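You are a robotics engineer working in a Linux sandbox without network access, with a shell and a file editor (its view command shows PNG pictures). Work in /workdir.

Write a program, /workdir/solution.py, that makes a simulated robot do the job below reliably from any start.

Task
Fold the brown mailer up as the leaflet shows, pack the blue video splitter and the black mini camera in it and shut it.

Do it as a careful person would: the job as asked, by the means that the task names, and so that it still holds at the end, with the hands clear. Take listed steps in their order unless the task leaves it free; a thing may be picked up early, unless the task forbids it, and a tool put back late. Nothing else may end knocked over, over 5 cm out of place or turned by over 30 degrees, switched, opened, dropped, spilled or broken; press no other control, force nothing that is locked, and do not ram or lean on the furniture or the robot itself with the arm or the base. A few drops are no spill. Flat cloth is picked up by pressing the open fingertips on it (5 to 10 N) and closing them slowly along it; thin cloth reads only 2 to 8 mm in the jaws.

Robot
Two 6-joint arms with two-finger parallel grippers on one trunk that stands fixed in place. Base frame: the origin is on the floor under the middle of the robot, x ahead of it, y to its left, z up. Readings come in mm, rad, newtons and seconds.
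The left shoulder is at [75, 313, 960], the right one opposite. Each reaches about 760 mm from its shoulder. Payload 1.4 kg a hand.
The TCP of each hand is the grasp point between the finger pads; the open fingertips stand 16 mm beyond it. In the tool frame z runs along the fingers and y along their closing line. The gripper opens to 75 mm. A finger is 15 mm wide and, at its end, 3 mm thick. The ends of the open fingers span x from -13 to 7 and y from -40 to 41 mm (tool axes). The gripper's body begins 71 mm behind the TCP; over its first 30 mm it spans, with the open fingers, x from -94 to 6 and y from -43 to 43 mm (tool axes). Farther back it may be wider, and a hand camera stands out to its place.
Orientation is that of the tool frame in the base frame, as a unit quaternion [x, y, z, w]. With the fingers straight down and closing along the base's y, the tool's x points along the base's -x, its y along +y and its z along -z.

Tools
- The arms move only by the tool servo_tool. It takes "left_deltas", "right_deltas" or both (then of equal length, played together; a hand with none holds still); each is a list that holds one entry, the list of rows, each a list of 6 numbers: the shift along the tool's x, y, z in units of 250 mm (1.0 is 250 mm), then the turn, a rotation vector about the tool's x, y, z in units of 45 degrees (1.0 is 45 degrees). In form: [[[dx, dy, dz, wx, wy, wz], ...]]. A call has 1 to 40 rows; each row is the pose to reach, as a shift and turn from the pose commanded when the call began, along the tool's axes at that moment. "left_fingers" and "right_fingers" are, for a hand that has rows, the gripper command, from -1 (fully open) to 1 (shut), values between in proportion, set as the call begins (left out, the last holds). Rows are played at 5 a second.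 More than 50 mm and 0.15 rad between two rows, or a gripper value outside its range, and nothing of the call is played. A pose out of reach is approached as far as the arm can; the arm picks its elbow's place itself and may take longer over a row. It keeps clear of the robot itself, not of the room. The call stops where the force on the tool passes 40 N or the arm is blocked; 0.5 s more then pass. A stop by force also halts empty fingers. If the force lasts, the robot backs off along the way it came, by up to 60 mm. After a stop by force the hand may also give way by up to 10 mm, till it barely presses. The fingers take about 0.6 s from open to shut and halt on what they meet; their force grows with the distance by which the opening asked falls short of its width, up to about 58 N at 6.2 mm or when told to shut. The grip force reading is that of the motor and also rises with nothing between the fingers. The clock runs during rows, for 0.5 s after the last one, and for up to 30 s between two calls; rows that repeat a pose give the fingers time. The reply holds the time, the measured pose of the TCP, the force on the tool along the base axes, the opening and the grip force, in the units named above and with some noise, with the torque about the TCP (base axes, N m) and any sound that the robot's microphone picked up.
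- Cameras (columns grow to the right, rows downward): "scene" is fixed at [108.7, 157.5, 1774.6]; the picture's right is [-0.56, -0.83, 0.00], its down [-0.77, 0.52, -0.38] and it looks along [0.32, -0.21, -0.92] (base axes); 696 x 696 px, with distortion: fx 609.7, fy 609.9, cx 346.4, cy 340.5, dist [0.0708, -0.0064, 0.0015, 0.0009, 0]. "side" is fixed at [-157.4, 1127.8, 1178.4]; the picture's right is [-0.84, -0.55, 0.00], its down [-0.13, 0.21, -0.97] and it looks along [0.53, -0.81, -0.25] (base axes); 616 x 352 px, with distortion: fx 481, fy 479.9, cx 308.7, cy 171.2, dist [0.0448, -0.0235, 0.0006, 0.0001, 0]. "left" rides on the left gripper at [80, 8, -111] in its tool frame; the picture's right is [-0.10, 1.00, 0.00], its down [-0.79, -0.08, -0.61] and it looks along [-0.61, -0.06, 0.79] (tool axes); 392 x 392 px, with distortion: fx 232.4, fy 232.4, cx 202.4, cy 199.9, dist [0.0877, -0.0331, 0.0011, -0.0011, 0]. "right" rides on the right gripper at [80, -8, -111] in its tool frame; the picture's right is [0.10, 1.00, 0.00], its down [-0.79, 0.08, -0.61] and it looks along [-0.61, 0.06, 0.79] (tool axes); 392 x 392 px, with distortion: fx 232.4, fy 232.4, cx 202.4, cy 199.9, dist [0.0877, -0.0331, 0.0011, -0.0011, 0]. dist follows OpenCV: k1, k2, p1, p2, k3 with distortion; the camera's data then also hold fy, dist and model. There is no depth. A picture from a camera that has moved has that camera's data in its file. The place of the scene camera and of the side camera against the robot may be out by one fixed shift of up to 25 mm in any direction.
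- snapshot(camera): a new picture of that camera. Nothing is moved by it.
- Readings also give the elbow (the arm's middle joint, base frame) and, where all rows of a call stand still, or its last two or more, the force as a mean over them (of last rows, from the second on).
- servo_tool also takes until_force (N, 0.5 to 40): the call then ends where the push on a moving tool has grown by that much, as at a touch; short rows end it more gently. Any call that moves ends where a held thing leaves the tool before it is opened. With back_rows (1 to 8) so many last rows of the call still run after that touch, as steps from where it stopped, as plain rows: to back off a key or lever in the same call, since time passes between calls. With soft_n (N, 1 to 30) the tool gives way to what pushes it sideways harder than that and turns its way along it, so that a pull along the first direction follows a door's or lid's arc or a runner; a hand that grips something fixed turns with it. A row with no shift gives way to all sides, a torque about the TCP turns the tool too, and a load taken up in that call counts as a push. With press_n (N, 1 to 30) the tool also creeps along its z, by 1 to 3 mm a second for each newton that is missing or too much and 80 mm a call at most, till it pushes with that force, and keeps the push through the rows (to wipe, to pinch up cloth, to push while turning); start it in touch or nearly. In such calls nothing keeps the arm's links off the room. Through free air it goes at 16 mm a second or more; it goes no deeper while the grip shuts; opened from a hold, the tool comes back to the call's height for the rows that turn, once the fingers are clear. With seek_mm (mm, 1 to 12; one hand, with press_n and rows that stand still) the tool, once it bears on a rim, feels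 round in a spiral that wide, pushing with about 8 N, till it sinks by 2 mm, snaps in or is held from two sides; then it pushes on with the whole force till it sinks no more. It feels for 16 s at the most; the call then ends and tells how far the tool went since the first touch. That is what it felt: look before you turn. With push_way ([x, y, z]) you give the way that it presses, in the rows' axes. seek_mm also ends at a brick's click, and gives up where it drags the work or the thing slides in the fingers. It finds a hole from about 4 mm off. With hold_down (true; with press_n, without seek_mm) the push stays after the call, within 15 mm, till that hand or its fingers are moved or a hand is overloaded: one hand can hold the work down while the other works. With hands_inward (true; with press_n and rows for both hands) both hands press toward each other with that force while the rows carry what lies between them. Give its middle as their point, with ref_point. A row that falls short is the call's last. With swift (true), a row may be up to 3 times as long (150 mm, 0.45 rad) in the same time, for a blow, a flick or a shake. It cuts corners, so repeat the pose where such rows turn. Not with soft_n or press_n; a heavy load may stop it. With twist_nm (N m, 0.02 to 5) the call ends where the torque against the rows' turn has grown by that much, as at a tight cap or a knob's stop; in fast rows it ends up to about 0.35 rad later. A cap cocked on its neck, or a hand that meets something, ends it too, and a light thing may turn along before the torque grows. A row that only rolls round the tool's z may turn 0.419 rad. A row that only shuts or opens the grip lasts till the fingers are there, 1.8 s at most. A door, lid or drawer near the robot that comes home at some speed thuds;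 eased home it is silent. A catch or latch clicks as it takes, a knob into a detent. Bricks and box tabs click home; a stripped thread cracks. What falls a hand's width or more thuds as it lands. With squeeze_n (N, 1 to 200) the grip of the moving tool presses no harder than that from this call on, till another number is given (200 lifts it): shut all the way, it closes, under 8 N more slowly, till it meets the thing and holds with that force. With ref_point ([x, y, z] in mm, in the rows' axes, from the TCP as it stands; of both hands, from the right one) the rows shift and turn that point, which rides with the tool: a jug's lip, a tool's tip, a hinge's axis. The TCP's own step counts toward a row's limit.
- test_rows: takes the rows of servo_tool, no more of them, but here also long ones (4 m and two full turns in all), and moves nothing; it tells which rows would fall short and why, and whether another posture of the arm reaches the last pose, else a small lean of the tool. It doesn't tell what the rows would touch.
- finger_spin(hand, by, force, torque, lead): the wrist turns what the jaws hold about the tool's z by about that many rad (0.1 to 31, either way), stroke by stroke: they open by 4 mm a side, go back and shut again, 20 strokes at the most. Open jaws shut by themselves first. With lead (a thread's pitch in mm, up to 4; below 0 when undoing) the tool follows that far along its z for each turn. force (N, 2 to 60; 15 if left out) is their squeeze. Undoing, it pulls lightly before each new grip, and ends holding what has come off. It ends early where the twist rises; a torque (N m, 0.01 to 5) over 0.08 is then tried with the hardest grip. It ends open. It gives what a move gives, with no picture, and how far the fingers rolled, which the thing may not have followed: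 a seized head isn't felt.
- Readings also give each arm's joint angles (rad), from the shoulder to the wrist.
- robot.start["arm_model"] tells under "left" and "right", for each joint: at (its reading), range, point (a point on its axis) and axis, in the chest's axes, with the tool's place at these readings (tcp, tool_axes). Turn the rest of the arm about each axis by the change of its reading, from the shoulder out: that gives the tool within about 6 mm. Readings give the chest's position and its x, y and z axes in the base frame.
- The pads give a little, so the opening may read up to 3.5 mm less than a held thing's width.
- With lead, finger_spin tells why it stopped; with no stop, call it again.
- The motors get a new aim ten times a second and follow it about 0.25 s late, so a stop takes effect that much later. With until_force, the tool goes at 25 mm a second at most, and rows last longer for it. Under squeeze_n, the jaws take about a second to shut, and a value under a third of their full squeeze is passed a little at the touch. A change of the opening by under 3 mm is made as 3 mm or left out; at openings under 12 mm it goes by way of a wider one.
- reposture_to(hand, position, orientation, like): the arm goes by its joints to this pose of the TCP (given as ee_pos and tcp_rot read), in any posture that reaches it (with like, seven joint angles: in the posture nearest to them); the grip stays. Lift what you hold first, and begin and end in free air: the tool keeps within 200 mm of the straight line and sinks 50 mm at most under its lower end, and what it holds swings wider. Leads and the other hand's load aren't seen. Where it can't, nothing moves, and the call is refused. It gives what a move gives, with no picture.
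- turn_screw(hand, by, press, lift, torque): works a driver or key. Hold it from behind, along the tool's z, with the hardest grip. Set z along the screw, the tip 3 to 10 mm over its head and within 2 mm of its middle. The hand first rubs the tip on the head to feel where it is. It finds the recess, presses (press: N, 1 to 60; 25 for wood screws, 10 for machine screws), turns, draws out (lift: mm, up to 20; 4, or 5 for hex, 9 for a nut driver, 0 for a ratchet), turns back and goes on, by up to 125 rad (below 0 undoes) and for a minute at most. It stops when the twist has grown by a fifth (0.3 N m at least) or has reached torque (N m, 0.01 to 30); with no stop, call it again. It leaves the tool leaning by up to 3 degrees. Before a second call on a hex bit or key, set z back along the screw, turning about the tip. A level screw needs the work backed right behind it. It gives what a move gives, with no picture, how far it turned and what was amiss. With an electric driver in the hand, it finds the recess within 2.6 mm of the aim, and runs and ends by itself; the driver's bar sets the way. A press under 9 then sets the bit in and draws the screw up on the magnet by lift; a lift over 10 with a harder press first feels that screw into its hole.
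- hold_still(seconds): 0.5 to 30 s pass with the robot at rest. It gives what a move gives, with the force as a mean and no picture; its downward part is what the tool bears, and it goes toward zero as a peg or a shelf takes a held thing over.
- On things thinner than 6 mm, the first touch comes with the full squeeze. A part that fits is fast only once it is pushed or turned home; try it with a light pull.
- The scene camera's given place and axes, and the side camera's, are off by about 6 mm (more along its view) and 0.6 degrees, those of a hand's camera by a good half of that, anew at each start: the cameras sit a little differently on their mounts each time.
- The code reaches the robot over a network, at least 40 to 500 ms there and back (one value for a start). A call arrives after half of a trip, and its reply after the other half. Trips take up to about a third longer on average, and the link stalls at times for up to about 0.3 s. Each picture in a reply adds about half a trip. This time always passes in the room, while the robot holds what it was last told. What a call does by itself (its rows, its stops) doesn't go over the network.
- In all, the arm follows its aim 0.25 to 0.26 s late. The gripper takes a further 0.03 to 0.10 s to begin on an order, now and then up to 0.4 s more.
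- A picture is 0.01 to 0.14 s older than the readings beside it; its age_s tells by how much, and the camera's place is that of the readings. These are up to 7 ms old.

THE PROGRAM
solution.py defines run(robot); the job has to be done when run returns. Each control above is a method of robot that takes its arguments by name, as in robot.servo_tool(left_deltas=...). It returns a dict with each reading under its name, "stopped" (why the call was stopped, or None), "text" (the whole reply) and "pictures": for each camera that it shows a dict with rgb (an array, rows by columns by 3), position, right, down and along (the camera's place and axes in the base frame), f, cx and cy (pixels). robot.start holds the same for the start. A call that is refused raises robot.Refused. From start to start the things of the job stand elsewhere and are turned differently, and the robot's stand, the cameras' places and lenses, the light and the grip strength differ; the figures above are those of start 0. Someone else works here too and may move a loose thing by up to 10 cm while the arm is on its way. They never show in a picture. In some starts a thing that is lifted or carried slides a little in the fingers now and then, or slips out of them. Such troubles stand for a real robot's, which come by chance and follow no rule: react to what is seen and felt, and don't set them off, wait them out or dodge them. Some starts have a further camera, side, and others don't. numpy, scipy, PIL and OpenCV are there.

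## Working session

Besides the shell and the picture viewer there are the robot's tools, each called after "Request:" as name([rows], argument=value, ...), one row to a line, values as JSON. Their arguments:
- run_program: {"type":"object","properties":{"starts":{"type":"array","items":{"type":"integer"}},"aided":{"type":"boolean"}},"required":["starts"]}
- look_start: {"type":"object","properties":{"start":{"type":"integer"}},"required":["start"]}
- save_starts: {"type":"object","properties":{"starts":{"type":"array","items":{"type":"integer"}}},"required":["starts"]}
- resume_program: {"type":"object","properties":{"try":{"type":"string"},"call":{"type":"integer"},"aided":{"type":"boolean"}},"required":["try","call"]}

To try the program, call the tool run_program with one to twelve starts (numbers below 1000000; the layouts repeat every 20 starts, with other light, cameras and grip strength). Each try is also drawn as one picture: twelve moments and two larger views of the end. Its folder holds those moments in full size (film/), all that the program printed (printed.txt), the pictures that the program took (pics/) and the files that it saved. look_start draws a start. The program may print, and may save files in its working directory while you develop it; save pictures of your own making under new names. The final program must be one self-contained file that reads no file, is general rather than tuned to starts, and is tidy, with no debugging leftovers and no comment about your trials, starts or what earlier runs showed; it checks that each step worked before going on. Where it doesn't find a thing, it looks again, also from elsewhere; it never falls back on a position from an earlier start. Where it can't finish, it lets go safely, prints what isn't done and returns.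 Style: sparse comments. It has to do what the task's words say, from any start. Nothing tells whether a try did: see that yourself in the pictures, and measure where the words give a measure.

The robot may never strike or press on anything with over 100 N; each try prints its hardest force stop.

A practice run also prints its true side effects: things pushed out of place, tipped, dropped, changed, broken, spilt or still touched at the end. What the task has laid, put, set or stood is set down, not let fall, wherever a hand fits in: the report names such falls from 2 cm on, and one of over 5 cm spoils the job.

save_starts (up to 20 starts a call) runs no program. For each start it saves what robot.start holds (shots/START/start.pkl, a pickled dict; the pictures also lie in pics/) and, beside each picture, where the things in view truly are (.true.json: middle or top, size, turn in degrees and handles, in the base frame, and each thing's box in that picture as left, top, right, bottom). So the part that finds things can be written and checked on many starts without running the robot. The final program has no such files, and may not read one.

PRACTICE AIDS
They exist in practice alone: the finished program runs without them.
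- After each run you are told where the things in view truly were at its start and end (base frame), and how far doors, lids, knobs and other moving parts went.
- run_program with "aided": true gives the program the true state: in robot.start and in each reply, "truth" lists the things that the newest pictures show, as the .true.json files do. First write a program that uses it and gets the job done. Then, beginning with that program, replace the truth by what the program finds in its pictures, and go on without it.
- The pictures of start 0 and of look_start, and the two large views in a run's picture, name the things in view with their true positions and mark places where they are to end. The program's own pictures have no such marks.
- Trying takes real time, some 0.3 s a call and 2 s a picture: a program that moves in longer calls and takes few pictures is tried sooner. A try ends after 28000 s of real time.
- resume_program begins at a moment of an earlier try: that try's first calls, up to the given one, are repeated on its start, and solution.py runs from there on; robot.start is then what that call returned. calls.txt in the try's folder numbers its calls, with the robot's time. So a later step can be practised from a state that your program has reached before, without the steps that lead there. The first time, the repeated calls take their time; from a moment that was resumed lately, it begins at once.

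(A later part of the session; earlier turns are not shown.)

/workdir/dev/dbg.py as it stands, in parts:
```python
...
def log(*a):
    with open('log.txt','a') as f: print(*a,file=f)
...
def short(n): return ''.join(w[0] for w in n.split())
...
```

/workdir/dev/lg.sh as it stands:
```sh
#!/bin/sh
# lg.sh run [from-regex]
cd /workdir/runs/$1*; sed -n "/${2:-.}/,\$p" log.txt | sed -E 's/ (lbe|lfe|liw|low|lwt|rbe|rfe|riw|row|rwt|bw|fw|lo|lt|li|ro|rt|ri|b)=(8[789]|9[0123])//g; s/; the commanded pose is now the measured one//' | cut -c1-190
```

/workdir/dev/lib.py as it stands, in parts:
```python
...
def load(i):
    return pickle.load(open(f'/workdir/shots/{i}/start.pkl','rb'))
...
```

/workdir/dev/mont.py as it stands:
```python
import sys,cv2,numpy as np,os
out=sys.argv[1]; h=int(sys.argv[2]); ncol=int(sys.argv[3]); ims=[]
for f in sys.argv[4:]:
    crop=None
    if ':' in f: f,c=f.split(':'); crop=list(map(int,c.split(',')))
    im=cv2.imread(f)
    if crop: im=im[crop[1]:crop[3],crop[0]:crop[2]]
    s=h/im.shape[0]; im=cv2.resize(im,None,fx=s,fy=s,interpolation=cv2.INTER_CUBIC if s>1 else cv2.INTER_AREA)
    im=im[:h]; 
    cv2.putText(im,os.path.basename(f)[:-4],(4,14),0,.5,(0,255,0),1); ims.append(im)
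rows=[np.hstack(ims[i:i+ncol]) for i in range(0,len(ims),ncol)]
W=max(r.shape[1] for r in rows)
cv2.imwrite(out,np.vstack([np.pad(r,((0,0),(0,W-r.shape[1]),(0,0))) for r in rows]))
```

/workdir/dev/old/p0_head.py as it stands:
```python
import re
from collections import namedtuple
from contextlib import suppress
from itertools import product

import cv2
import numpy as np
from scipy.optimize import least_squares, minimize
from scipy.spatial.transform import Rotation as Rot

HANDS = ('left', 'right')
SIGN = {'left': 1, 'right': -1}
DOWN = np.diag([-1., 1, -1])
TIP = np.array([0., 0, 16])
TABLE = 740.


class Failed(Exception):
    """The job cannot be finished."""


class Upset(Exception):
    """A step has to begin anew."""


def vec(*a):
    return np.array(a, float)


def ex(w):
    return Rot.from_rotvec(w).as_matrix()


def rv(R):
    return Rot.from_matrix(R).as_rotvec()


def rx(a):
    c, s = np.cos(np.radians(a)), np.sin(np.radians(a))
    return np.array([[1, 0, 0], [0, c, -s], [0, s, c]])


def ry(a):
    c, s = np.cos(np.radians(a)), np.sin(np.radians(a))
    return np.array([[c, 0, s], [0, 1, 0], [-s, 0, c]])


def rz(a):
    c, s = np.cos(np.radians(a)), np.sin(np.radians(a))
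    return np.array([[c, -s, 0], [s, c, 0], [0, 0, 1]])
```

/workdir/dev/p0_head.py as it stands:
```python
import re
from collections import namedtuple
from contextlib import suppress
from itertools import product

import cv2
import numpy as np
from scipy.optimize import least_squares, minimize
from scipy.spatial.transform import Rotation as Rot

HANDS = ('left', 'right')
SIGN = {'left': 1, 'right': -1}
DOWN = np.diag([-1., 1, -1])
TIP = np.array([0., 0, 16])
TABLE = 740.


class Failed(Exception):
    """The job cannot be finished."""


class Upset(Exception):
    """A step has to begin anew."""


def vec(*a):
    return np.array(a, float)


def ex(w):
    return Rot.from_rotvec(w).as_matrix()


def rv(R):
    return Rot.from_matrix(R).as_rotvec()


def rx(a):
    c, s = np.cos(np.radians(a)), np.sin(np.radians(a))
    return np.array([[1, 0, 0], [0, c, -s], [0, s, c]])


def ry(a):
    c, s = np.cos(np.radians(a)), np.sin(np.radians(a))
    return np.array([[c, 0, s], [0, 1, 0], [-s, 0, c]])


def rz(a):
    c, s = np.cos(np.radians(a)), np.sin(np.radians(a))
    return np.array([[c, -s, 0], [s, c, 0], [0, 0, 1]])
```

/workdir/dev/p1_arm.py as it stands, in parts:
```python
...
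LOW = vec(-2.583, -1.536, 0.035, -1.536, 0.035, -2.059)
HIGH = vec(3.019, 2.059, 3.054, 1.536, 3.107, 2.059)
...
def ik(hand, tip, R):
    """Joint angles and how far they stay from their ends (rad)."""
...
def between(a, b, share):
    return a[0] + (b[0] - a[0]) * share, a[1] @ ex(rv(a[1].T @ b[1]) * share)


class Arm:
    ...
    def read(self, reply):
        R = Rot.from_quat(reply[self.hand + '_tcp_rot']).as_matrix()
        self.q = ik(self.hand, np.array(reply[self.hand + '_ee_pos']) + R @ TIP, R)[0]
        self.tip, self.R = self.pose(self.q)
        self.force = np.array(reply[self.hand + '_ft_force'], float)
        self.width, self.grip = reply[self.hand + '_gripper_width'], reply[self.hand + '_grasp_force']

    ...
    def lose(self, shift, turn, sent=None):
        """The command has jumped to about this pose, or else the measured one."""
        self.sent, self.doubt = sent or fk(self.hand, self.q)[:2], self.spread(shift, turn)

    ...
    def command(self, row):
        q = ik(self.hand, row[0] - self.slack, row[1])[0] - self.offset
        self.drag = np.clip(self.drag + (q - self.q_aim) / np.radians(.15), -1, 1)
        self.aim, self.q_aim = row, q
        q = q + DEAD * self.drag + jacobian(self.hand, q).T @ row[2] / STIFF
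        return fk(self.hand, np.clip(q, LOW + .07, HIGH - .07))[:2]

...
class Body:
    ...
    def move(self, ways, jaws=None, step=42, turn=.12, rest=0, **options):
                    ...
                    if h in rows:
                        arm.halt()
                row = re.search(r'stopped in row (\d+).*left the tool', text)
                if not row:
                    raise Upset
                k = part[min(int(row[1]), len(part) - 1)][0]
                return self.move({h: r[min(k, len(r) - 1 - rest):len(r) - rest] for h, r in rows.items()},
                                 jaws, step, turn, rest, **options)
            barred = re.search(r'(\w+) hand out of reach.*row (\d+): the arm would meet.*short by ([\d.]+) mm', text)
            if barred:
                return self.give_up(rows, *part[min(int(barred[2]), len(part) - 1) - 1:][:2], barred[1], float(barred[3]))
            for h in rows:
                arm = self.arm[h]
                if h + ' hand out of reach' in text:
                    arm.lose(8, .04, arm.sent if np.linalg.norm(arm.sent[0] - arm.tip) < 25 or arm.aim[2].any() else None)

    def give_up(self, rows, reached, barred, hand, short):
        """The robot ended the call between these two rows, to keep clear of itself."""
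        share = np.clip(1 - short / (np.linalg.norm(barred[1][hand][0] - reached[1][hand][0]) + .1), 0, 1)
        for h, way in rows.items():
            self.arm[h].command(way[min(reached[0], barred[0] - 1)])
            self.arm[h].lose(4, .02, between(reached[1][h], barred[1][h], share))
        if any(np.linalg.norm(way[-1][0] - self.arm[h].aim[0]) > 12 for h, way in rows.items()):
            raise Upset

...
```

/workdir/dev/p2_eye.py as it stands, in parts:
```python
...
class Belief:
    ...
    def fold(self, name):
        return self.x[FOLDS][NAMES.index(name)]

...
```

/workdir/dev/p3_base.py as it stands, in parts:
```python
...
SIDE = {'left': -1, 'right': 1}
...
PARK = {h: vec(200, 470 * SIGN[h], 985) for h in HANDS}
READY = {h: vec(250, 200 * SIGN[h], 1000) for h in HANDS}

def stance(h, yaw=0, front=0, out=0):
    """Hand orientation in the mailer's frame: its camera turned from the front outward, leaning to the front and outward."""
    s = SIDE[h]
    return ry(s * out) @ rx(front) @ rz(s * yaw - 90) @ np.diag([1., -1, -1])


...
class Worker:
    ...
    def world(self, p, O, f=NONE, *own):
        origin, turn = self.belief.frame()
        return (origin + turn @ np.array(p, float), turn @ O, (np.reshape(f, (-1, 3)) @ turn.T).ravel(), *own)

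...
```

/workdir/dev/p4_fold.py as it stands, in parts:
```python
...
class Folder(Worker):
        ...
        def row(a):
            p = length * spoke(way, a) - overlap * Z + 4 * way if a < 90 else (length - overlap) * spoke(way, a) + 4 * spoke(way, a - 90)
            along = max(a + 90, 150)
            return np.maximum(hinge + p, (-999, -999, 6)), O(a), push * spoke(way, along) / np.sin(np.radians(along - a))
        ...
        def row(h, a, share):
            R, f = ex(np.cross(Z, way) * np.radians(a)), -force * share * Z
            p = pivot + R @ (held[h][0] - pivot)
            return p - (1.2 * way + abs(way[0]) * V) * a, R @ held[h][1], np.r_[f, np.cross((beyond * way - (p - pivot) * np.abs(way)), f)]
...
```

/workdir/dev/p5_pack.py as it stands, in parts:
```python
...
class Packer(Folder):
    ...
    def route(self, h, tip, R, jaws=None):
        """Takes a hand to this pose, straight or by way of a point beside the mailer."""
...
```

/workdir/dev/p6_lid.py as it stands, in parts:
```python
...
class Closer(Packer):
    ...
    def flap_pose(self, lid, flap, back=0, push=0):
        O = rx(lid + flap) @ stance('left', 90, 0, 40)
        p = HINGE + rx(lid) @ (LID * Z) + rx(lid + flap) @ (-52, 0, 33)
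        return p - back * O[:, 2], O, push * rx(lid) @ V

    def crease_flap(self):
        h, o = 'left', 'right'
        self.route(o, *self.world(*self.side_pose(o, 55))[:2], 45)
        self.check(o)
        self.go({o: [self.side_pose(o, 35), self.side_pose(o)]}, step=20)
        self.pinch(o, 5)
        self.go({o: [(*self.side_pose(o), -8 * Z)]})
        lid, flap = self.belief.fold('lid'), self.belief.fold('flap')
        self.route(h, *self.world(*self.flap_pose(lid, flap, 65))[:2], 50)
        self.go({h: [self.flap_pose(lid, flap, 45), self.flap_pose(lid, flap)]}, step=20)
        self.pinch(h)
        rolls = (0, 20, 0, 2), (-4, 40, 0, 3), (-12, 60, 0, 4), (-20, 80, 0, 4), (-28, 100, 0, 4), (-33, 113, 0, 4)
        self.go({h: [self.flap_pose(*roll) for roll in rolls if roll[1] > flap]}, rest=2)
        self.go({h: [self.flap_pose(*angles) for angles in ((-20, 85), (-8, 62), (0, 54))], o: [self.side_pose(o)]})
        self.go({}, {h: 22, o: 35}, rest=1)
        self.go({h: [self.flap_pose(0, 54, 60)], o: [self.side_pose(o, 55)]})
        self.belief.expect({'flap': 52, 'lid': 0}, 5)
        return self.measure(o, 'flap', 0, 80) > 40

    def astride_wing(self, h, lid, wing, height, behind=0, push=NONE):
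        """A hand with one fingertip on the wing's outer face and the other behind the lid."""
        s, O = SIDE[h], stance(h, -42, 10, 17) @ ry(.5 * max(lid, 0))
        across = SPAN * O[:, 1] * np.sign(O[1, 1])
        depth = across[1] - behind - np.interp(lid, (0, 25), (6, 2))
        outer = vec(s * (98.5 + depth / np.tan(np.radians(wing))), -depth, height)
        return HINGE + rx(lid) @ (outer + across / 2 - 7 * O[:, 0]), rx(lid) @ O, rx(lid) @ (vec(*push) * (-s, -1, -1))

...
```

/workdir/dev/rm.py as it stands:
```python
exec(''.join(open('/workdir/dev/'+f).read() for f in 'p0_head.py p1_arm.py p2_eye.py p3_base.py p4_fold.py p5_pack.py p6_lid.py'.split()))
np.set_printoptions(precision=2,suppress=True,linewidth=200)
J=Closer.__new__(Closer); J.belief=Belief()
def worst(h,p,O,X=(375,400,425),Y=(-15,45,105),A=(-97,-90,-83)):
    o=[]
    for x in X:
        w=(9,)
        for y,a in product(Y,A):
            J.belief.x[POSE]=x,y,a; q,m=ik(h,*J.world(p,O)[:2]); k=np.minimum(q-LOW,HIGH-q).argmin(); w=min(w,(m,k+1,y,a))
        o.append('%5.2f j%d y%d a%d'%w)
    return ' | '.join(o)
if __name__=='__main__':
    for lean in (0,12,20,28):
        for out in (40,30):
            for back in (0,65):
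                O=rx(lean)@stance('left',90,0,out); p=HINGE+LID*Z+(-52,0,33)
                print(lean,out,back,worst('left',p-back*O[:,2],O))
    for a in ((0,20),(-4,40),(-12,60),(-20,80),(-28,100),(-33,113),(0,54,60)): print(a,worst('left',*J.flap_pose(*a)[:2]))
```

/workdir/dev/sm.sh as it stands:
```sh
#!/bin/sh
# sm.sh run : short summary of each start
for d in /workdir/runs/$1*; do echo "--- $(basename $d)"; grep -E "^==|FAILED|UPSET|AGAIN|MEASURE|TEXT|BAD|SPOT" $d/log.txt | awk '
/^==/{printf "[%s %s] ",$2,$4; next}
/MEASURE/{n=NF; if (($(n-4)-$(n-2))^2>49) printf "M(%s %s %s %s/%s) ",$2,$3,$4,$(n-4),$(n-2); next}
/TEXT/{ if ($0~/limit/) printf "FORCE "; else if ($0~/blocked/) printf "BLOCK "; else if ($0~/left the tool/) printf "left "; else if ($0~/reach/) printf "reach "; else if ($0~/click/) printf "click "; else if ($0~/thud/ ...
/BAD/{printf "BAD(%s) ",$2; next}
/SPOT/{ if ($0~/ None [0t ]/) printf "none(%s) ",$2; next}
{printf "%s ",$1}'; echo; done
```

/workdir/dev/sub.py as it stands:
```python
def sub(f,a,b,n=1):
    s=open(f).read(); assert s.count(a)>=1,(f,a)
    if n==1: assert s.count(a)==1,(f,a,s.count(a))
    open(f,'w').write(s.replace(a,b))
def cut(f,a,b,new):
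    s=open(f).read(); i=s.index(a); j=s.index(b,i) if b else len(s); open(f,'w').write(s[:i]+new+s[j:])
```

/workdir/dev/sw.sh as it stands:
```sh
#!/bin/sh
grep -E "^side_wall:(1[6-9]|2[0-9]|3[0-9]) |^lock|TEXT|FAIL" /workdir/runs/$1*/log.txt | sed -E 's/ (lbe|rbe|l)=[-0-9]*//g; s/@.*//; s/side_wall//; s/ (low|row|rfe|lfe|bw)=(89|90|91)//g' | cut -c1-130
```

```bash
cd /workdir/dev && python3 - <<'E'
import pickle,glob,re,collections
for f in sorted(glob.glob('../runs/04[0-3]_start*/log.pkl')):
    try: R=pickle.load(open(f,'rb'))
    except Exception as e: continue
    for i,r in enumerate(R):
        t=r['r'].get('text','')
        if 'out of reach' in t:
            ls=[l for l in t.split('\n') if 'reach' in l or 'row' in l]
            prev=[x['r']['time_s'] for x in R[:i] if 'time_s' in x['r']][-1:]
            print(f[8:20],r['n'],'dt %.1f'%(r['r']['time_s']-prev[0]) if prev else '',r['r']['stopped'],' // '.join(ls)[:260].replace('approached as far as the arm can','').replace('(1 is at the shoulder)',''))
E
python3 - <<'E'
import os; os.chdir('/workdir/dev')
exec(''.join(open(f).read() for f in 'p0_head.py p1_arm.py p2_eye.py p3_base.py'.split()))
np.set_printoptions(precision=2,suppress=True)
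for p in (READY['left'],PARK['left'],vec(250,200,985),vec(270,200,1000)):
    for a in (0,8,15):
        print(p,a,ik('left',p,ry(-a)@DOWN))
E
```

```text
043_start300 282 dt 1.3 None left hand out of reach, : row 2 (row 2: joint 4 at its end ; short by 11.0 mm and 0.017 rad)
043_start300 294 dt 1.3 None left hand out of reach, : row 2 (row 2: joint 4 at its end ; short by 9.0 mm and 0.0 rad)
043_start300 302 dt 1.4 None left hand out of reach, : row 2 (row 2: joint 4 at its end ; short by 20.0 mm and 0.07 rad)
043_start308 192 dt 1.0 None right hand out of reach, : row 2 (row 2: joint 4 at its end ; short by 15.0 mm and 0.035 rad)
043_start308 194 dt 1.0 None right hand out of reach, : row 2 (row 2: joint 4 at its end ; short by 10.0 mm and 0.017 rad)
043_start308 197 dt 1.1 None right hand out of reach, : row 2 (row 2: joint 4 at its end ; short by 8.0 mm and 0.017 rad)
043_start308 212 dt 1.0 None right hand out of reach, : row 2 (row 2: joint 4 at its end ; short by 18.0 mm and 0.035 rad)
043_start308 214 dt 1.0 None right hand out of reach, : row 2 (row 2: joint 4 at its end ; short by 10.0 mm and 0.017 rad)
043_start308 217 dt 1.0 None right hand out of reach, : row 2 (row 2: joint 4 at its end ; short by 10.0 mm and 0.017 rad)
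043_start308 409 dt 1.7 None left hand out of reach, : row 5 (row 5: the arm would meet the other arm; short by 18.0 mm and 0.0 rad)
043_start308 416 dt 1.2 None right hand out of reach, : row 2 (row 2: joint 4 at its end ; short by 14.0 mm and 0.035 rad)
043_start311 266 dt 1.0 None left hand out of reach, : row 2 (row 2: joint 4 at its end ; short by 8.0 mm and 0.052 rad)
043_start311 271 dt 0.8 None left hand out of reach, : row 1 (row 1: joint 4 at its end ; short by 13.0 mm and 0.035 rad)
043_start311 286 dt 1.2 None left hand out of reach, : row 3 (row 3: joint 4 at its end ; short by 19.0 mm and 0.087 rad)
043_start311 287 dt 1.2 None left hand out of reach, : row 3 (row 3: joint 4 at its end ; short by 8.0 mm and 0.035 rad)
043_start311 293 dt 3.8 None left hand out of reach, : row 16 (row 16: joint 4 at its end ; short by 10.0 mm and 0.087 rad)
[ 250.  200. 1000.] 0 (array([ 0.4 , -0.06,  1.74,  1.46,  1.57,  0.4 ]), np.float64(0.07511781158147346))
[ 250.  200. 1000.] 8 (array([ 0.45, -0.18,  1.83,  1.37,  1.63,  0.44]), np.float64(0.17077709310303568))
[ 250.  200. 1000.] 15 (array([ 0.49, -0.29,  1.91,  1.28,  1.69,  0.48]), np.float64(0.2527709502137323))
[200. 470. 985.] 0 (array([-0.75, -0.08,  1.82,  1.4 ,  1.57, -0.75]), np.float64(0.1333867136303235))
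[200. 470. 985.] 8 (array([-0.82, -0.17,  1.88,  1.34,  1.47, -0.82]), np.float64(0.20029582788468758))
[200. 470. 985.] 15 (array([-0.9 , -0.25,  1.94,  1.28,  1.37, -0.88]), np.float64(0.2527363785865817))
[250. 200. 985.] 0 (array([ 0.4 , -0.06,  1.81,  1.4 ,  1.57,  0.4 ]), np.float64(0.13452302612848466))
[250. 200. 985.] 8 (array([ 0.45, -0.19,  1.9 ,  1.31,  1.63,  0.44]), np.float64(0.2293303420410151))
[250. 200. 985.] 15 (array([ 0.49, -0.29,  1.98,  1.23,  1.69,  0.48]), np.float64(0.3102823971976836))
[ 270.  200. 1000.] 0 (array([0.38, 0.01, 1.67, 1.46, 1.57, 0.38]), np.float64(0.076909465812244))
[ 270.  200. 1000.] 8 (array([ 0.41, -0.11,  1.77,  1.35,  1.63,  0.41]), np.float64(0.18329115411074826))
[ 270.  200. 1000.] 15 (array([ 0.45, -0.22,  1.86,  1.26,  1.68,  0.44]), np.float64(0.27527352129363925))
```

```bash
cd /workdir/dev && sh sw.sh 043_start307 | head -60; sh lg.sh 043_start307 "== splitter" | head -3; tail -2 ../runs/043_start307/log.txt | cut -c1-250
```

```text
:16 #152 290s L -104,35,128 e4,3,3 F-4,-2,0 w0/35 bw=88 liw=6 low=87 lwt=7 rfe=93 row=15 
:18 #153 292s L -79,38,103 e5,4,6 F-3,-0,3 w0/35 lfe=93 liw=14 lwt=33 rfe=93 row=15 
:19 #154 293s L -108,35,97 e3,1,3 F1,2,1 w60/0 lfe=93 liw=10 lwt=46 rfe=93 row=15 
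:20 #155 295s L -96,29,34 e4,-5,-4 F0,-0,3 w60/0 bw=88 lfe=92 liw=41 lwt=98 rfe=93 row=15 
:21 #156 296s L -95,31,32 e6,-3,-1 F2,-0,2 w42/1 bw=88 liw=47 lwt=98 rfe=93 row=15 
lock:6 #157 298s L -104,33,35 e1,-1,3 F-0,-3,5 w8/50 liw=108 lwt=72 rfe=93 row=15 
lock:7 #158 299s L -104,34,35 e1,-0,3 F-1,-2,5 w9/8 liw=108 lwt=73 rfe=93 row=15 
   TEXT ['heard: click, click']
lock:9 #159 302s L -105,28,18 e-0,-6,-3 F0,-3,25 w9/4 liw=90 lwt=90 rfe=93 row=15 
lock:9 #160 303s L -107,23,13 e-2,-11,-6 F-0,-5,31 w10/5 liw=90 lwt=90 rfe=93 row=15 
lock:10 #161 305s L -103,31,24 e4,8,7 F1,3,-0 w10/5 liw=90 lwt=90 rfe=93 row=15 
lock:11 #162 307s L -104,35,36 e1,1,3 F-0,-1,-2 w30/0 liw=90 lwt=89 rfe=93 row=15 
:23 #163 308s L -105,-8,52 e-0,-0,2 F0,3,-2 w30/0 liw=90 lwt=89 rfe=93 row=15 
:16 #175 333s R 103,34,127 e-5,2,1 F2,-0,-0 w0/36 fw=90 liw=91 lwt=90 riw=6 row=88 rwt=7 
:18 #176 335s R 76,38,105 e-8,4,8 F4,-2,2 w0/37 liw=91 lwt=90 rfe=94 riw=13 rwt=34 
:19 #177 337s R 106,34,96 e-5,0,2 F-2,2,1 w60/0 liw=91 lwt=90 rfe=93 riw=10 rwt=49 
:20 #178 339s R 94,33,37 e-6,-1,-1 F1,-0,4 w60/0 bw=88 liw=91 lwt=90 rfe=92 riw=37 rwt=98 
:21 #179 340s R 92,35,36 e-9,1,3 F-1,-0,3 w42/0 bw=88 liw=91 lwt=90 riw=42 rwt=98 
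lock:6 #180 341s R 101,37,38 e-4,3,6 F-1,0,2 w8/50 liw=91 lwt=90 riw=110 rwt=70 
lock:7 #181 342s R 101,37,38 e-4,3,6 F-1,1,3 w9/8 liw=91 lwt=90 riw=109 rwt=71 
   TEXT ['heard: click, click', 'stopped in row 5 (right hand): the force on the tool passed its limit at 40 N (the readings are f
lock:9 #182 344s R 101,36,26 e0,0,0 F0,-0,0 w10/4 liw=91 lwt=90 riw=96 rwt=84 
lock:10 #183 345s L -106,-14,49 e-0,-5,-1 F-2,-1,8 w9/51 liw=91 lwt=90 riw=96 rwt=84 
lock:10 #184 346s R 103,34,26 e1,-2,-4 F-1,2,-4 w10/4 liw=91 lwt=90 riw=96 rwt=84 
lock:11 #185 348s R 107,30,28 e2,-4,-5 F-2,1,-1 w30/0 liw=91 lwt=90 riw=96 rwt=84 
:23 #186 349s R 108,-13,45 e3,-5,-5 F-0,1,-4 w30/0 liw=91 lwt=90 riw=96 rwt=84 
== splitter call 193 wall 863
  SPOT scene the video splitter boxed None 0.87 0.85 0.83 true [('586,-195,750', -155.0, 0)] local None
  SPOT scene the video splitter  591,-197,24 0.88 0.86 0.83 true [('586,-195,750', -155.0, 0)] local 255,189,0
  MEASURE scene lid 89 true nan lead 100.8
== end call 310 wall 1386
```

```bash
cd /workdir/dev && sh sw.sh 043_start302 | tail -22; sh lg.sh 043_start308 "== tuckw" | sed -n '/== shut/q;p' | cut -c1-170
```

```text
lock:7 #154 299s L -105,33,32 e-0,-1,-0 F-0,-2,4 w9/9 liw=106 lwt=74 rfe=92 row=15 
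   TEXT ['heard: click, click']
lock:9 #155 301s L -109,26,17 e-4,-8,-4 F-0,-2,26 w9/5 liw=90 lwt=90 rfe=92 row=15 
lock:9 #156 303s L -110,24,14 e-5,-10,-5 F-1,-5,32 w9/5 liw=90 lwt=90 rfe=92 row=15 
lock:10 #157 305s L -107,30,25 e4,6,7 F2,4,-2 w10/5 liw=90 lwt=90 rfe=92 row=15 
lock:11 #158 306s L -105,32,34 e0,-2,1 F-0,-0,-2 w30/0 liw=89 lwt=90 rfe=92 row=15 
:23 #159 307s L -105,-10,49 e0,-2,-1 F0,3,-1 w30/0 liw=89 lwt=90 rfe=92 row=15 
:16 #171 333s R 102,34,129 e-6,2,3 F3,-2,0 w0/41 liw=90 lwt=90 riw=7 row=87 rwt=7 
:18 #172 335s R 75,38,106 e-9,4,9 F3,-1,3 w0/41 liw=90 lwt=90 rfe=93 riw=14 rwt=33 
:19 #173 336s R 108,33,96 e-3,-1,2 F-2,2,2 w60/0 liw=90 lwt=90 rfe=93 riw=9 rwt=50 
:20 #174 338s R 98,30,36 e-2,-4,-2 F2,-3,4 w60/0 liw=90 lwt=90 riw=42 rwt=98 
:21 #175 340s R 94,33,36 e-7,-1,3 F0,-1,2 w42/0 liw=90 lwt=90 riw=45 rwt=98 
lock:6 #176 341s R 102,33,40 e-3,-1,8 F-1,2,1 w9/54 liw=90 lwt=90 riw=110 rwt=70 
lock:7 #177 342s R 102,33,40 e-3,-1,8 F-1,1,-0 w9/9 liw=90 lwt=90 riw=110 rwt=70 
   TEXT ['heard: click, click']
lock:9 #178 345s R 104,26,16 e-1,-8,-5 F-0,-1,21 w10/6 liw=90 lwt=90 riw=93 rwt=88 
   TEXT ['stopped in row 5 (right hand): the arm was blocked; the commanded pose is now the measured one']
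lock:9 #179 347s R 102,32,25 e0,0,0 F2,-1,8 w10/6 liw=90 lwt=90 riw=89 rwt=92 
lock:10 #180 348s L -107,-15,46 e-2,-6,-4 F-1,5,4 w9/54 liw=90 lwt=90 riw=89 rwt=92 
lock:10 #181 349s R 102,32,25 e-0,-0,-4 F2,-1,-0 w10/6 liw=90 lwt=90 riw=89 rwt=92 
lock:11 #182 351s R 104,29,22 e-1,-5,-11 F-3,1,0 w30/0 liw=90 lwt=90 riw=89 rwt=90 
:23 #183 352s R 109,-18,33 e4,-10,-17 F-2,1,-2 w30/0 fw=89 liw=90 lwt=90 riw=89 rwt=90 
== tuckw call 264 wall 1199
tuck_wings:4 #265 481s L -124,25,220 e-2,-28,4 F-1,-6,-2 w68/0 l=1 llw=52 rlw=42 tf=45 @393,62,-93
tuck_wings:4 #266 485s R 123,53,215 e1,0,-1 F2,-4,-1 w68/0 l=1 llw=52 rlw=42 tf=45 @393,62,-93
tuck_wings:5 #267 486s L -124,20,170 e-2,-33,4 F-0,1,1 w68/0 | R 122,53,165 e1,1,-1 F-2,3,1 w68/0 l=1 llw=52 rlw=42 tf=45 @393,62,-93
tuck_wings:7 #268 488s L -97,23,167 e-6,-30,5 F-3,1,4 w67/0 | R 92,49,162 e1,-4,-1 F4,-3,0 w68/1 l=2 llw=52 rlw=98 tf=47 @395,45,-95
tuck_wings:7 #269 490s L -78,23,162 e-3,-29,6 F-4,1,5 w67/0 | R 73,47,153 e-2,-4,-3 F6,-4,0 w68/1 l=3 llw=52 rlw=138 tf=53 @398,26,-95
tuck_wings:9 #270 492s L -75,-14,144 e-3,-41,2 F-2,2,0 w68/0 | R 68,24,142 e-4,-4,1 F1,1,2 w68/1 l=14 llw=52 rlw=138 tf=59 @392,24,-91
tuck_wings:9 #271 494s L -73,-37,134 e-1,-44,4 F-1,1,-1 w67/0 | R 63,12,140 e-9,5,11 F-0,4,2 w68/0 l=18 llw=52 rlw=146 tf=72 @378,26,-85
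tuck_wings:9 #272 495s L -69,-56,122 e2,-42,11 F1,2,-0 w68/0 | R 58,3,139 e-13,17,28 F-0,2,4 w68/2 l=22 liw=84 llw=51 lwt=95 rlw=158 tf=83 @366,28,-80
tuck_wings:14 #273 500s L -99,-77,95 e-1,-46,12 F1,-1,3 w68/1 | R 90,-17,100 e-7,14,16 F-0,1,3 w68/2 l=45 liw=84 llw=6 lwt=95 rlw=117 tf=50 @366,29,-83
tuck_wings:15 #274 502s L -133,-43,214 e-2,-29,18 F-1,-0,-1 w68/0 | R 132,-15,198 e1,-0,2 F1,-3,-2 w68/0 l=23 liw=84 llw=25 lwt=95 rlw=88 tf=50 @358,23,-91
  see scene OK 257 281 pose 364.5,34.5,-89.6 moved -35.2,-38.1,1.4 f=91 l=29 f=49 lw=87 rw=84
  see left OK 97 105 pose 369.9,32.5,-90.2 moved 5.3,-1.9,-0.6 f=91 l=32 f=48 lw=87 lt=86 rw=84
  see left OK 98 107 pose 370.2,32.0,-90.0 moved 0.3,-0.5,0.2 f=91 b=85 l=34 f=48 lw=86 lt=86 rw=84
  MEASURE left lid 34 true 23 lead 20.5
  see right OK 96 131 pose 366.9,35.1,-88.5 moved -3.2,3.1,1.5 f=91 b=84 l=34 f=47 lw=87 lt=86 rbe=94 rw=83 ro=82
  see right OK 103 137 pose 366.7,35.2,-88.6 moved -0.2,0.1,-0.2 f=91 b=84 l=33 f=46 lw=87 lt=85 rbe=95 rw=82 ro=82
  MEASURE right lid 33 true 23 lead 10.9
```

```bash
cd /workdir/dev && for s in 301 302 303 304 305 306 307 309 310; do grep -E "^(shut|route|park)" ../runs/043_start$s/log.txt | grep " tf=" | tail -1 | sed -E 's/^.*w[0-9]+\/-?[0-9]+ //' ; done; sh sm.sh 043 | cut -c1-700
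```

```text
bw=91 fw=89 l=91 rbe=90 rfe=90 riw=91 rlw=88 row=90 rwt=89 tf=88 @383,25,-86
fw=89 l=91 lwt=89 rbe=90 rfe=90 riw=90 rlw=89 row=90 rwt=89 tf=88 @388,104,-81
bw=91 fw=89 l=91 rbe=90 rfe=90 riw=90 rlw=88 row=90 rwt=90 tf=88 @398,53,-91
bw=91 fw=89 l=91 rbe=90 rfe=90 riw=91 rlw=89 row=90 rwt=89 tf=88 @365,65,-88
fw=89 l=91 lwt=88 rbe=90 rfe=90 riw=89 rlw=88 row=90 rwt=92 tf=88 @385,71,-88
bw=91 fw=89 l=91 rbe=90 rfe=90 riw=92 rlw=89 row=90 rwt=88 tf=88 @386,16,-91
bw=91 fw=89 l=91 rbe=90 rfe=90 riw=96 rlw=89 row=90 rwt=83 tf=88 @356,63,-88
bw=91 fw=89 l=91 rbe=90 rfe=90 riw=90 rlw=88 row=90 rwt=90 tf=88 @372,-15,-91
bw=91 fw=89 l=91 llw=89 lwt=89 rbe=90 rfe=90 riw=90 rlw=88 row=90 rwt=91 tf=88 @380,97,-86
--- 043_start300
[survey 0] [clearC 10] AGAIN [clearS 29] AGAIN [earR 44] [earL 57] [square 69] [front 102] [fears 112] [hold 136] [sides 158] M(left left outer 24/nan) click M(right right outer 24/nan) click [splitter 206] none(scene) [camera 223] none(scene) AGAIN none(scene) [wings 252] [flap 271] UPSET reach AGAIN UPSET reach AGAIN reach FAILED [fail 304] UPSET [end 311] 
--- 043_start301
[survey 0] [clearC 10] [clearS 15] [earR 16] [earL 29] [square 41] [front 74] [fears 84] [hold 108] [sides 133] M(left left outer 24/nan) click M(right right outer 24/nan) click BLOCK [splitter 182] none(scene) [camera 199] none(scene) AGAIN none(scene) [wings 231] [flap 250] [tuckw 263] BAD(left) BAD(right) BAD(right) [shut 278] AGAIN M(scene lid 89 89/nan) [end 304] 
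--- 043_start302
[survey 0] [clearC 10] [clearS 15] AGAIN [earR 27] [earL 40] [square 52] [front 85] [fears 95] [hold 119] [sides 141] M(left left outer 24/nan) click M(right right outer 22/nan) click BLOCK [splitter 190] none(scene) [camera 207] none(scene) [wings 224] [flap 243] [tuckw 256] [shut 269] AGAIN M(scene lid 89 89/nan) [end 295] 
--- 043_start303
[survey 0] [clearC 10] [clearS 15] [earR 16] [earL 29] [square 41] [front 74] [fears 84] [hold 108] [sides 130] M(left left outer 24/nan) click M(right right outer 24/nan) click BLOCK [splitter 179] none(scene) left AGAIN none(scene) [camera 208] none(scene) [wings 225] [flap 244] [tuckw 257] BAD(right) BAD(right) [shut 272] AGAIN M(scene lid 88 88/nan) [end 298] 
--- 043_start304
[survey 0] [clearC 10] AGAIN [clearS 29] [earR 30] [earL 43] [square 55] [front 95] [fears 105] [hold 129] [sides 151] M(left left outer 24/nan) click M(right right outer 23/nan) click [splitter 199] none(scene) AGAIN none(scene) BAD(right) [camera 234] none(scene) [wings 251] [flap 270] [tuckw 283] BAD(left) BAD(left) [shut 298] AGAIN M(scene lid 87 87/nan) [end 324] 
--- 043_start305
[survey 0] [clearC 10] AGAIN [clearS 29] [earR 30] [earL 43] [square 55] [front 88] [fears 98] [hold 122] [sides 144] M(left left outer 23/nan) click M(right right outer 23/nan) click [splitter 192] none(scene) [camera 209] none(scene) [wings 226] [flap 245] BAD(right) [tuckw 259] BAD(left) [shut 272] AGAIN M(scene lid 90 90/nan) [end 298] 
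--- 043_start306
[survey 0] [clearC 10] [clearS 15] AGAIN [earR 30] [earL 43] [square 55] [front 88] [fears 98] [hold 122] [sides 141] M(left left outer 24/nan) click M(right right outer 24/nan) click [splitter 189] none(scene) [camera 206] none(scene) [wings 223] [flap 242] [tuckw 255] BAD(right) BAD(right) [shut 270] AGAIN M(scene lid 88 88/nan) [end 296] 
--- 043_start307
[survey 0] [clearC 10] [clearS 15] AGAIN [earR 30] [earL 43] [square 56] [front 89] [fears 99] [hold 123] [sides 145] M(left left outer 24/nan) click M(right right outer 24/nan) FORCE [splitter 193] none(scene) [camera 210] none(scene) AGAIN none(scene) [wings 239] [flap 258] [tuckw 271] [shut 284] AGAIN M(scene lid 89 89/nan) [end 310] 
--- 043_start308
[survey 0] [clearC 10] AGAIN [clearS 29] [earR 30] [earL 43] [square 55] [front 88] [fears 98] [hold 122] [sides 144] M(left left outer 24/nan) click M(right right outer 24/nan) click reach [splitter 192] reach none(scene) reach reach [camera 212] reach none(scene) reach [wings 233] [flap 251] [tuckw 264] M(left lid 34 34/23) M(right lid 33 33/23) [shut 277] AGAIN AGAIN AGAIN AGAIN AGAIN AGAIN reach FAILED [fail 409] UPSET reach [end 416] 
--- 043_start309
[survey 0] [clearC 10] AGAIN [clearS 33] [earR 34] [earL 47] [square 59] [front 92] [fears 102] [hold 126] [sides 148] M(left left outer 24/nan) click M(right right outer 24/nan) click [splitter 196] none(scene) [camera 213] none(scene) [wings 230] [flap 249] [tuckw 262] [shut 275] AGAIN M(scene lid 88 88/nan) [end 301] 
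--- 043_start310
[survey 0] [clearC 10] [clearS 15] AGAIN [earR 30] [earL 43] [square 55] [front 88] [fears 98] [hold 122] [sides 144] M(left left outer 24/nan) click M(right right outer 22/nan) click [splitter 192] none(scene) [camera 209] none(scene) [wings 226] [flap 245] [tuckw 258] BAD(left) BAD(left) [shut 273] AGAIN M(scene lid 88 88/nan) [end 299] 
--- 043_start311
[survey 0] [clearC 10] AGAIN [clearS 29] AGAIN [earR 44] [earL 57] [square 69] [front 102] [fears 112] [hold 136] [sides 158] M(left left outer 24/nan) click M(right right outer 25/nan) click [splitter 206] none(scene) [camera 223] none(scene) [wings 240] [flap 259] reach UPSET reach AGAIN UPSET AGAIN BAD(right) reach reach FAILED [fail 289] UPSET reach [end 296] 
```

```bash
cd /workdir/dev && sh lg.sh 043_start301 "== tuckw" | sed -n '/== shut/q;p' | tail -12 | cut -c1-170; ls ../runs/043_start301/fit27* ../runs/043_start308/fit27*; python3 mont.py /tmp/a.png 390 4 ../runs/043_start301/fit275_left.png ../runs/043_start301/fit277_right.png $(ls ../runs/043_start308/fit27[67]_*.png) $(ls ../runs/043_start302/fit26[89]_*.png) $(ls ../runs/043_start309/fit27[45]_*.png)
```

```text
tuck_wings:15 #273 522s L -131,-16,197 e0,-1,0 F1,-1,-3 w66/0 | R 132,-14,199 e1,-0,3 F0,-1,-2 w68/0 l=40 llw=88 rlw=88 tf=52 @383,25,-85
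  see scene OK 297 305 pose 377.7,17.2,-86.9 moved -18.2,2.7,1.2 f=95 l=41 f=53 lw=87 lt=86 rw=87
  see left BAD 70 153 pose 377.7,17.2,-86.9 moved 0.0,0.0,0.0 f=95 l=41 f=53 lw=87 lt=86 rw=87
  see left OK 71 117 pose 376.9,22.9,-87.8 moved -0.8,5.6,-0.9 f=95 l=39 f=53 lw=95 lo=84 lt=86 rw=87
  MEASURE left lid 39 true 40 lead 25.5
  see right BAD 82 144 pose 376.9,22.9,-87.8 moved 0.0,0.0,0.0 f=95 l=39 f=53 lw=95 lo=84 lt=86 rw=87
  see right BAD 84 144 pose 376.9,22.9,-87.8 moved 0.0,0.0,0.0 f=95 l=39 f=53 lw=95 lo=84 lt=86 rw=87
  see scene OK 308 317 pose 377.9,17.3,-87.1 moved 1.0,-5.6,0.7 f=94 l=40 f=52 lw=95 lo=86 lt=86 rw=87
  see scene OK 311 317 pose 377.9,17.1,-87.0 moved -0.0,-0.2,0.1 f=93 l=40 f=51 lw=95 lt=85 rw=87
  see scene OK 307 313 pose 378.0,17.0,-87.0 moved 0.0,-0.0,0.0 f=93 l=40 f=51 lw=95 lt=85 rw=87
  MEASURE scene lid 40 true 40 lead 52.7
  MEASURE right lid 40 true 40 lead 52.7
../runs/043_start301/fit274_scene.png
../runs/043_start301/fit275_left.png
../runs/043_start301/fit276_right.png
../runs/043_start301/fit277_scene.png
../runs/043_start301/fit278_scene.png
../runs/043_start308/fit275_scene.png
../runs/043_start308/fit276_left.png
../runs/043_start308/fit277_right.png
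../runs/043_start308/fit279_right.png[ WARN:0@0.013] global loadsave.cpp:275 findDecoder imread_('../runs/043_start301/fit277_right.png'): can't open/read file: check file path/integrity
Traceback (most recent call last):
  File "/workdir/dev/mont.py", line 8, in <module>
    s=h/im.shape[0]; im=cv2.resize(im,None,fx=s,fy=s,interpolation=cv2.INTER_CUBIC if s>1 else cv2.INTER_AREA)
        ^^^^^^^^
AttributeError: 'NoneType' object has no attribute 'shape'
```

View /tmp/a.png

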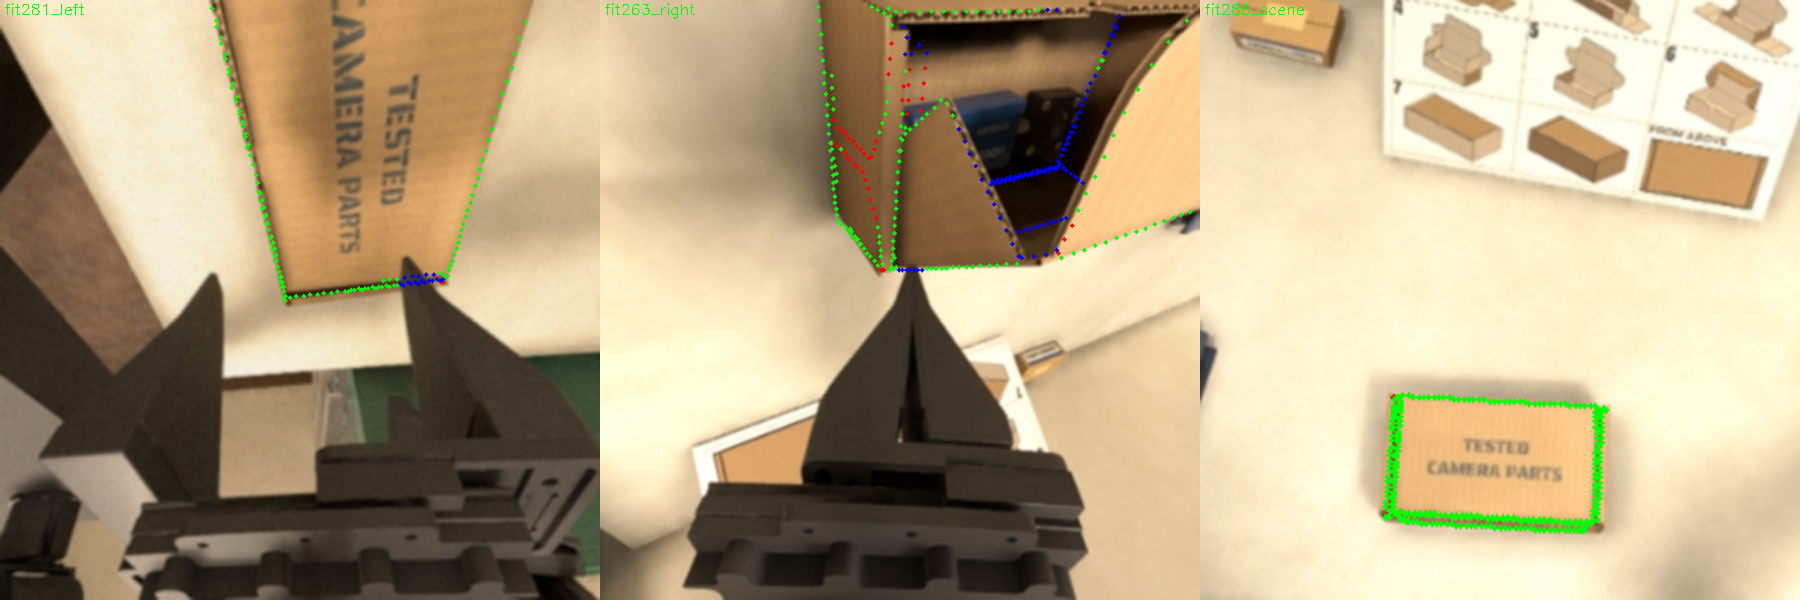

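```bash
cd /workdir/runs && python3 ../dev/mont.py /tmp/a.png 390 4 043_start301/fit274_scene.png:200,250,560,610 043_start301/fit275_left.png 043_start301/fit276_right.png $(ls 043_start309/fit275_*.png) 043_start308/fit275_scene.png:200,250,560,610 043_start308/fit276_left.png 043_start308/fit277_right.png 043_start308/fit279_right.png
```

```text
(no output)
```

View /tmp/a.png

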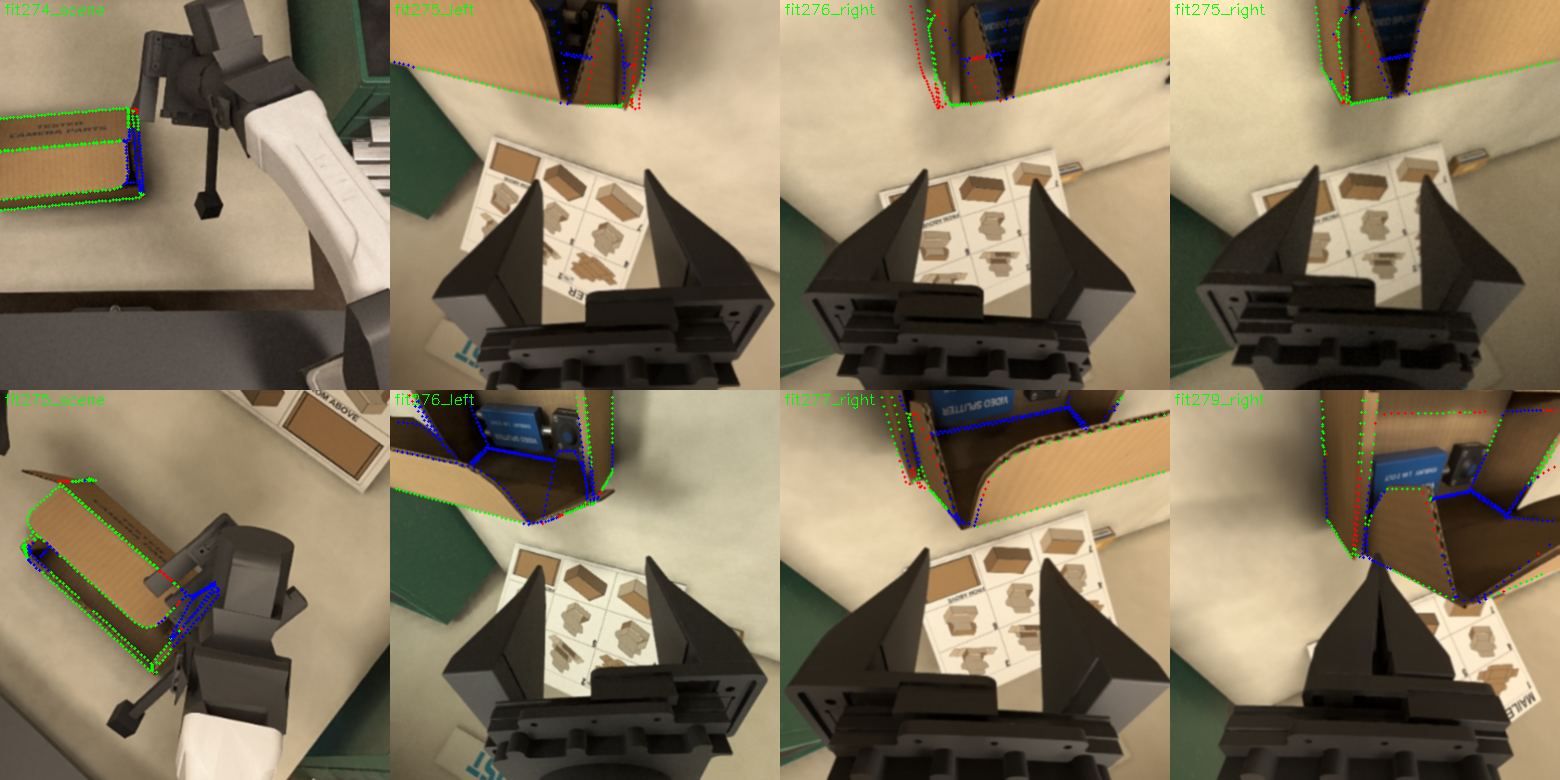

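```bash
cd /workdir/dev && cp -r . /tmp/dev_bak_044 && python3 - <<'E'
from sub import *
sub('p1_arm.py',"""        q = ik(self.hand, row[0] - self.slack, row[1])[0] - self.offset
""","""        q = np.clip(ik(self.hand, row[0] - self.slack, row[1])[0] - self.offset, LOW + .07, HIGH - .07)
""")
cut('p1_arm.py',"            barred = re.search(","    def give_up(","""            short = re.search(r'(\\w+) hand out of reach.*row (\\d+): .*short by ([\\d.]+) mm', text)
            if short:
                return self.give_up(rows, *part[min(int(short[2]), len(part) - 1) - 1:][:2], short[1], float(short[3]))

""")
sub('p1_arm.py','"""The robot ended the call between these two rows, to keep clear of itself."""','"""The robot ended the call between these two rows, at the end of its reach or to keep clear of itself."""')
sub('p1_arm.py',"self.arm[h].lose(4, .02, between(","self.arm[h].lose(6, .03, between(")
sub('p3_base.py',"vec(250, 200 * SIGN[h], 1000)","vec(250, 200 * SIGN[h], 985)")
sub('p6_lid.py',"""        lid, flap = self.belief.fold('lid'), self.belief.fold('flap')
        self.route(h, *self.world(*self.flap_pose(lid, flap, 65))[:2], 50)
""","""        lean = max(18 - self.belief.fold('flap'), 0)
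        lid, flap = self.belief.fold('lid') - .3 * lean, self.belief.fold('flap') + 1.3 * lean
        self.route(h, *self.world(*self.flap_pose(lid, flap, 65))[:2], 56)
""")
E
sed -n '/barred\|short/p' p1_arm.py; cat sub.py; python3 - <<'E'
exec(open('/workdir/dev/rm.py').read().split("if __name__")[0])
for h in HANDS:
  s=SIDE[h]
  for p,a in (((150,-5,195),(15,5,28)),((150,-5,195),(0,5,28)),((145,0,205),(20,8,25)),((145,10,215),(20,8,25)),((148,14,236),(20,15,25))):
    print(h,p,a,worst(h,(p[0]*s,p[1],p[2]),stance(h,*a)))
  p,O,_=J.astride_wing(h,0,36,86,9); print(p,worst(h,p+50*Z,O))
E
```

```text
            short = re.search(r'(\w+) hand out of reach.*row (\d+): .*short by ([\d.]+) mm', text)
            if short:
                return self.give_up(rows, *part[min(int(short[2]), len(part) - 1) - 1:][:2], short[1], float(short[3]))
    def give_up(self, rows, reached, barred, hand, short):
        share = np.clip(1 - short / (np.linalg.norm(barred[1][hand][0] - reached[1][hand][0]) + .1), 0, 1)
            self.arm[h].command(way[min(reached[0], barred[0] - 1)])
            self.arm[h].lose(6, .03, between(reached[1][h], barred[1][h], share))
def sub(f,a,b,n=1):
    s=open(f).read(); assert s.count(a)>=1,(f,a)
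    if n==1: assert s.count(a)==1,(f,a,s.count(a))
    open(f,'w').write(s.replace(a,b))
def cut(f,a,b,new):
    s=open(f).read(); i=s.index(a); j=s.index(b,i) if b else len(s); open(f,'w').write(s[:i]+new+s[j:])
left (150, -5, 195) (15, 5, 28)  0.31 j4 y105 a-97 |  0.27 j4 y105 a-97 |  0.22 j4 y105 a-97
left (150, -5, 195) (0, 5, 28)  0.31 j4 y105 a-97 |  0.27 j4 y105 a-97 |  0.22 j4 y105 a-97
left (145, 0, 205) (20, 8, 25)  0.36 j4 y105 a-97 |  0.32 j4 y105 a-97 |  0.28 j4 y105 a-97
left (145, 10, 215) (20, 8, 25)  0.31 j4 y105 a-97 |  0.27 j4 y105 a-97 |  0.21 j4 y105 a-97
left (148, 14, 236) (20, 15, 25)  0.39 j4 y105 a-97 |  0.36 j4 y105 a-97 |  0.32 j4 y105 a-97
[-121.26   56.72  166.16]  0.35 j4 y105 a-97 |  0.30 j4 y105 a-97 |  0.22 j4 y105 a-97
right (150, -5, 195) (15, 5, 28)  0.45 j4 y-15 a-83 |  0.41 j4 y-15 a-83 |  0.35 j4 y-15 a-83
right (150, -5, 195) (0, 5, 28)  0.45 j4 y-15 a-83 |  0.41 j4 y-15 a-83 |  0.35 j4 y-15 a-83
right (145, 0, 205) (20, 8, 25)  0.48 j4 y-15 a-83 |  0.44 j4 y-15 a-83 |  0.38 j4 y-15 a-83
right (145, 10, 215) (20, 8, 25)  0.42 j4 y-15 a-83 |  0.38 j4 y-15 a-83 |  0.32 j4 y-15 a-83
right (148, 14, 236) (20, 15, 25)  0.51 j4 y-15 a-83 |  0.48 j4 y-15 a-83 |  0.43 j4 y-15 a-83
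[121.26  56.72 166.16]  0.38 j4 y105 a-83 |  0.29 j4 y105 a-83 |  0.12 j4 y105 a-83
```

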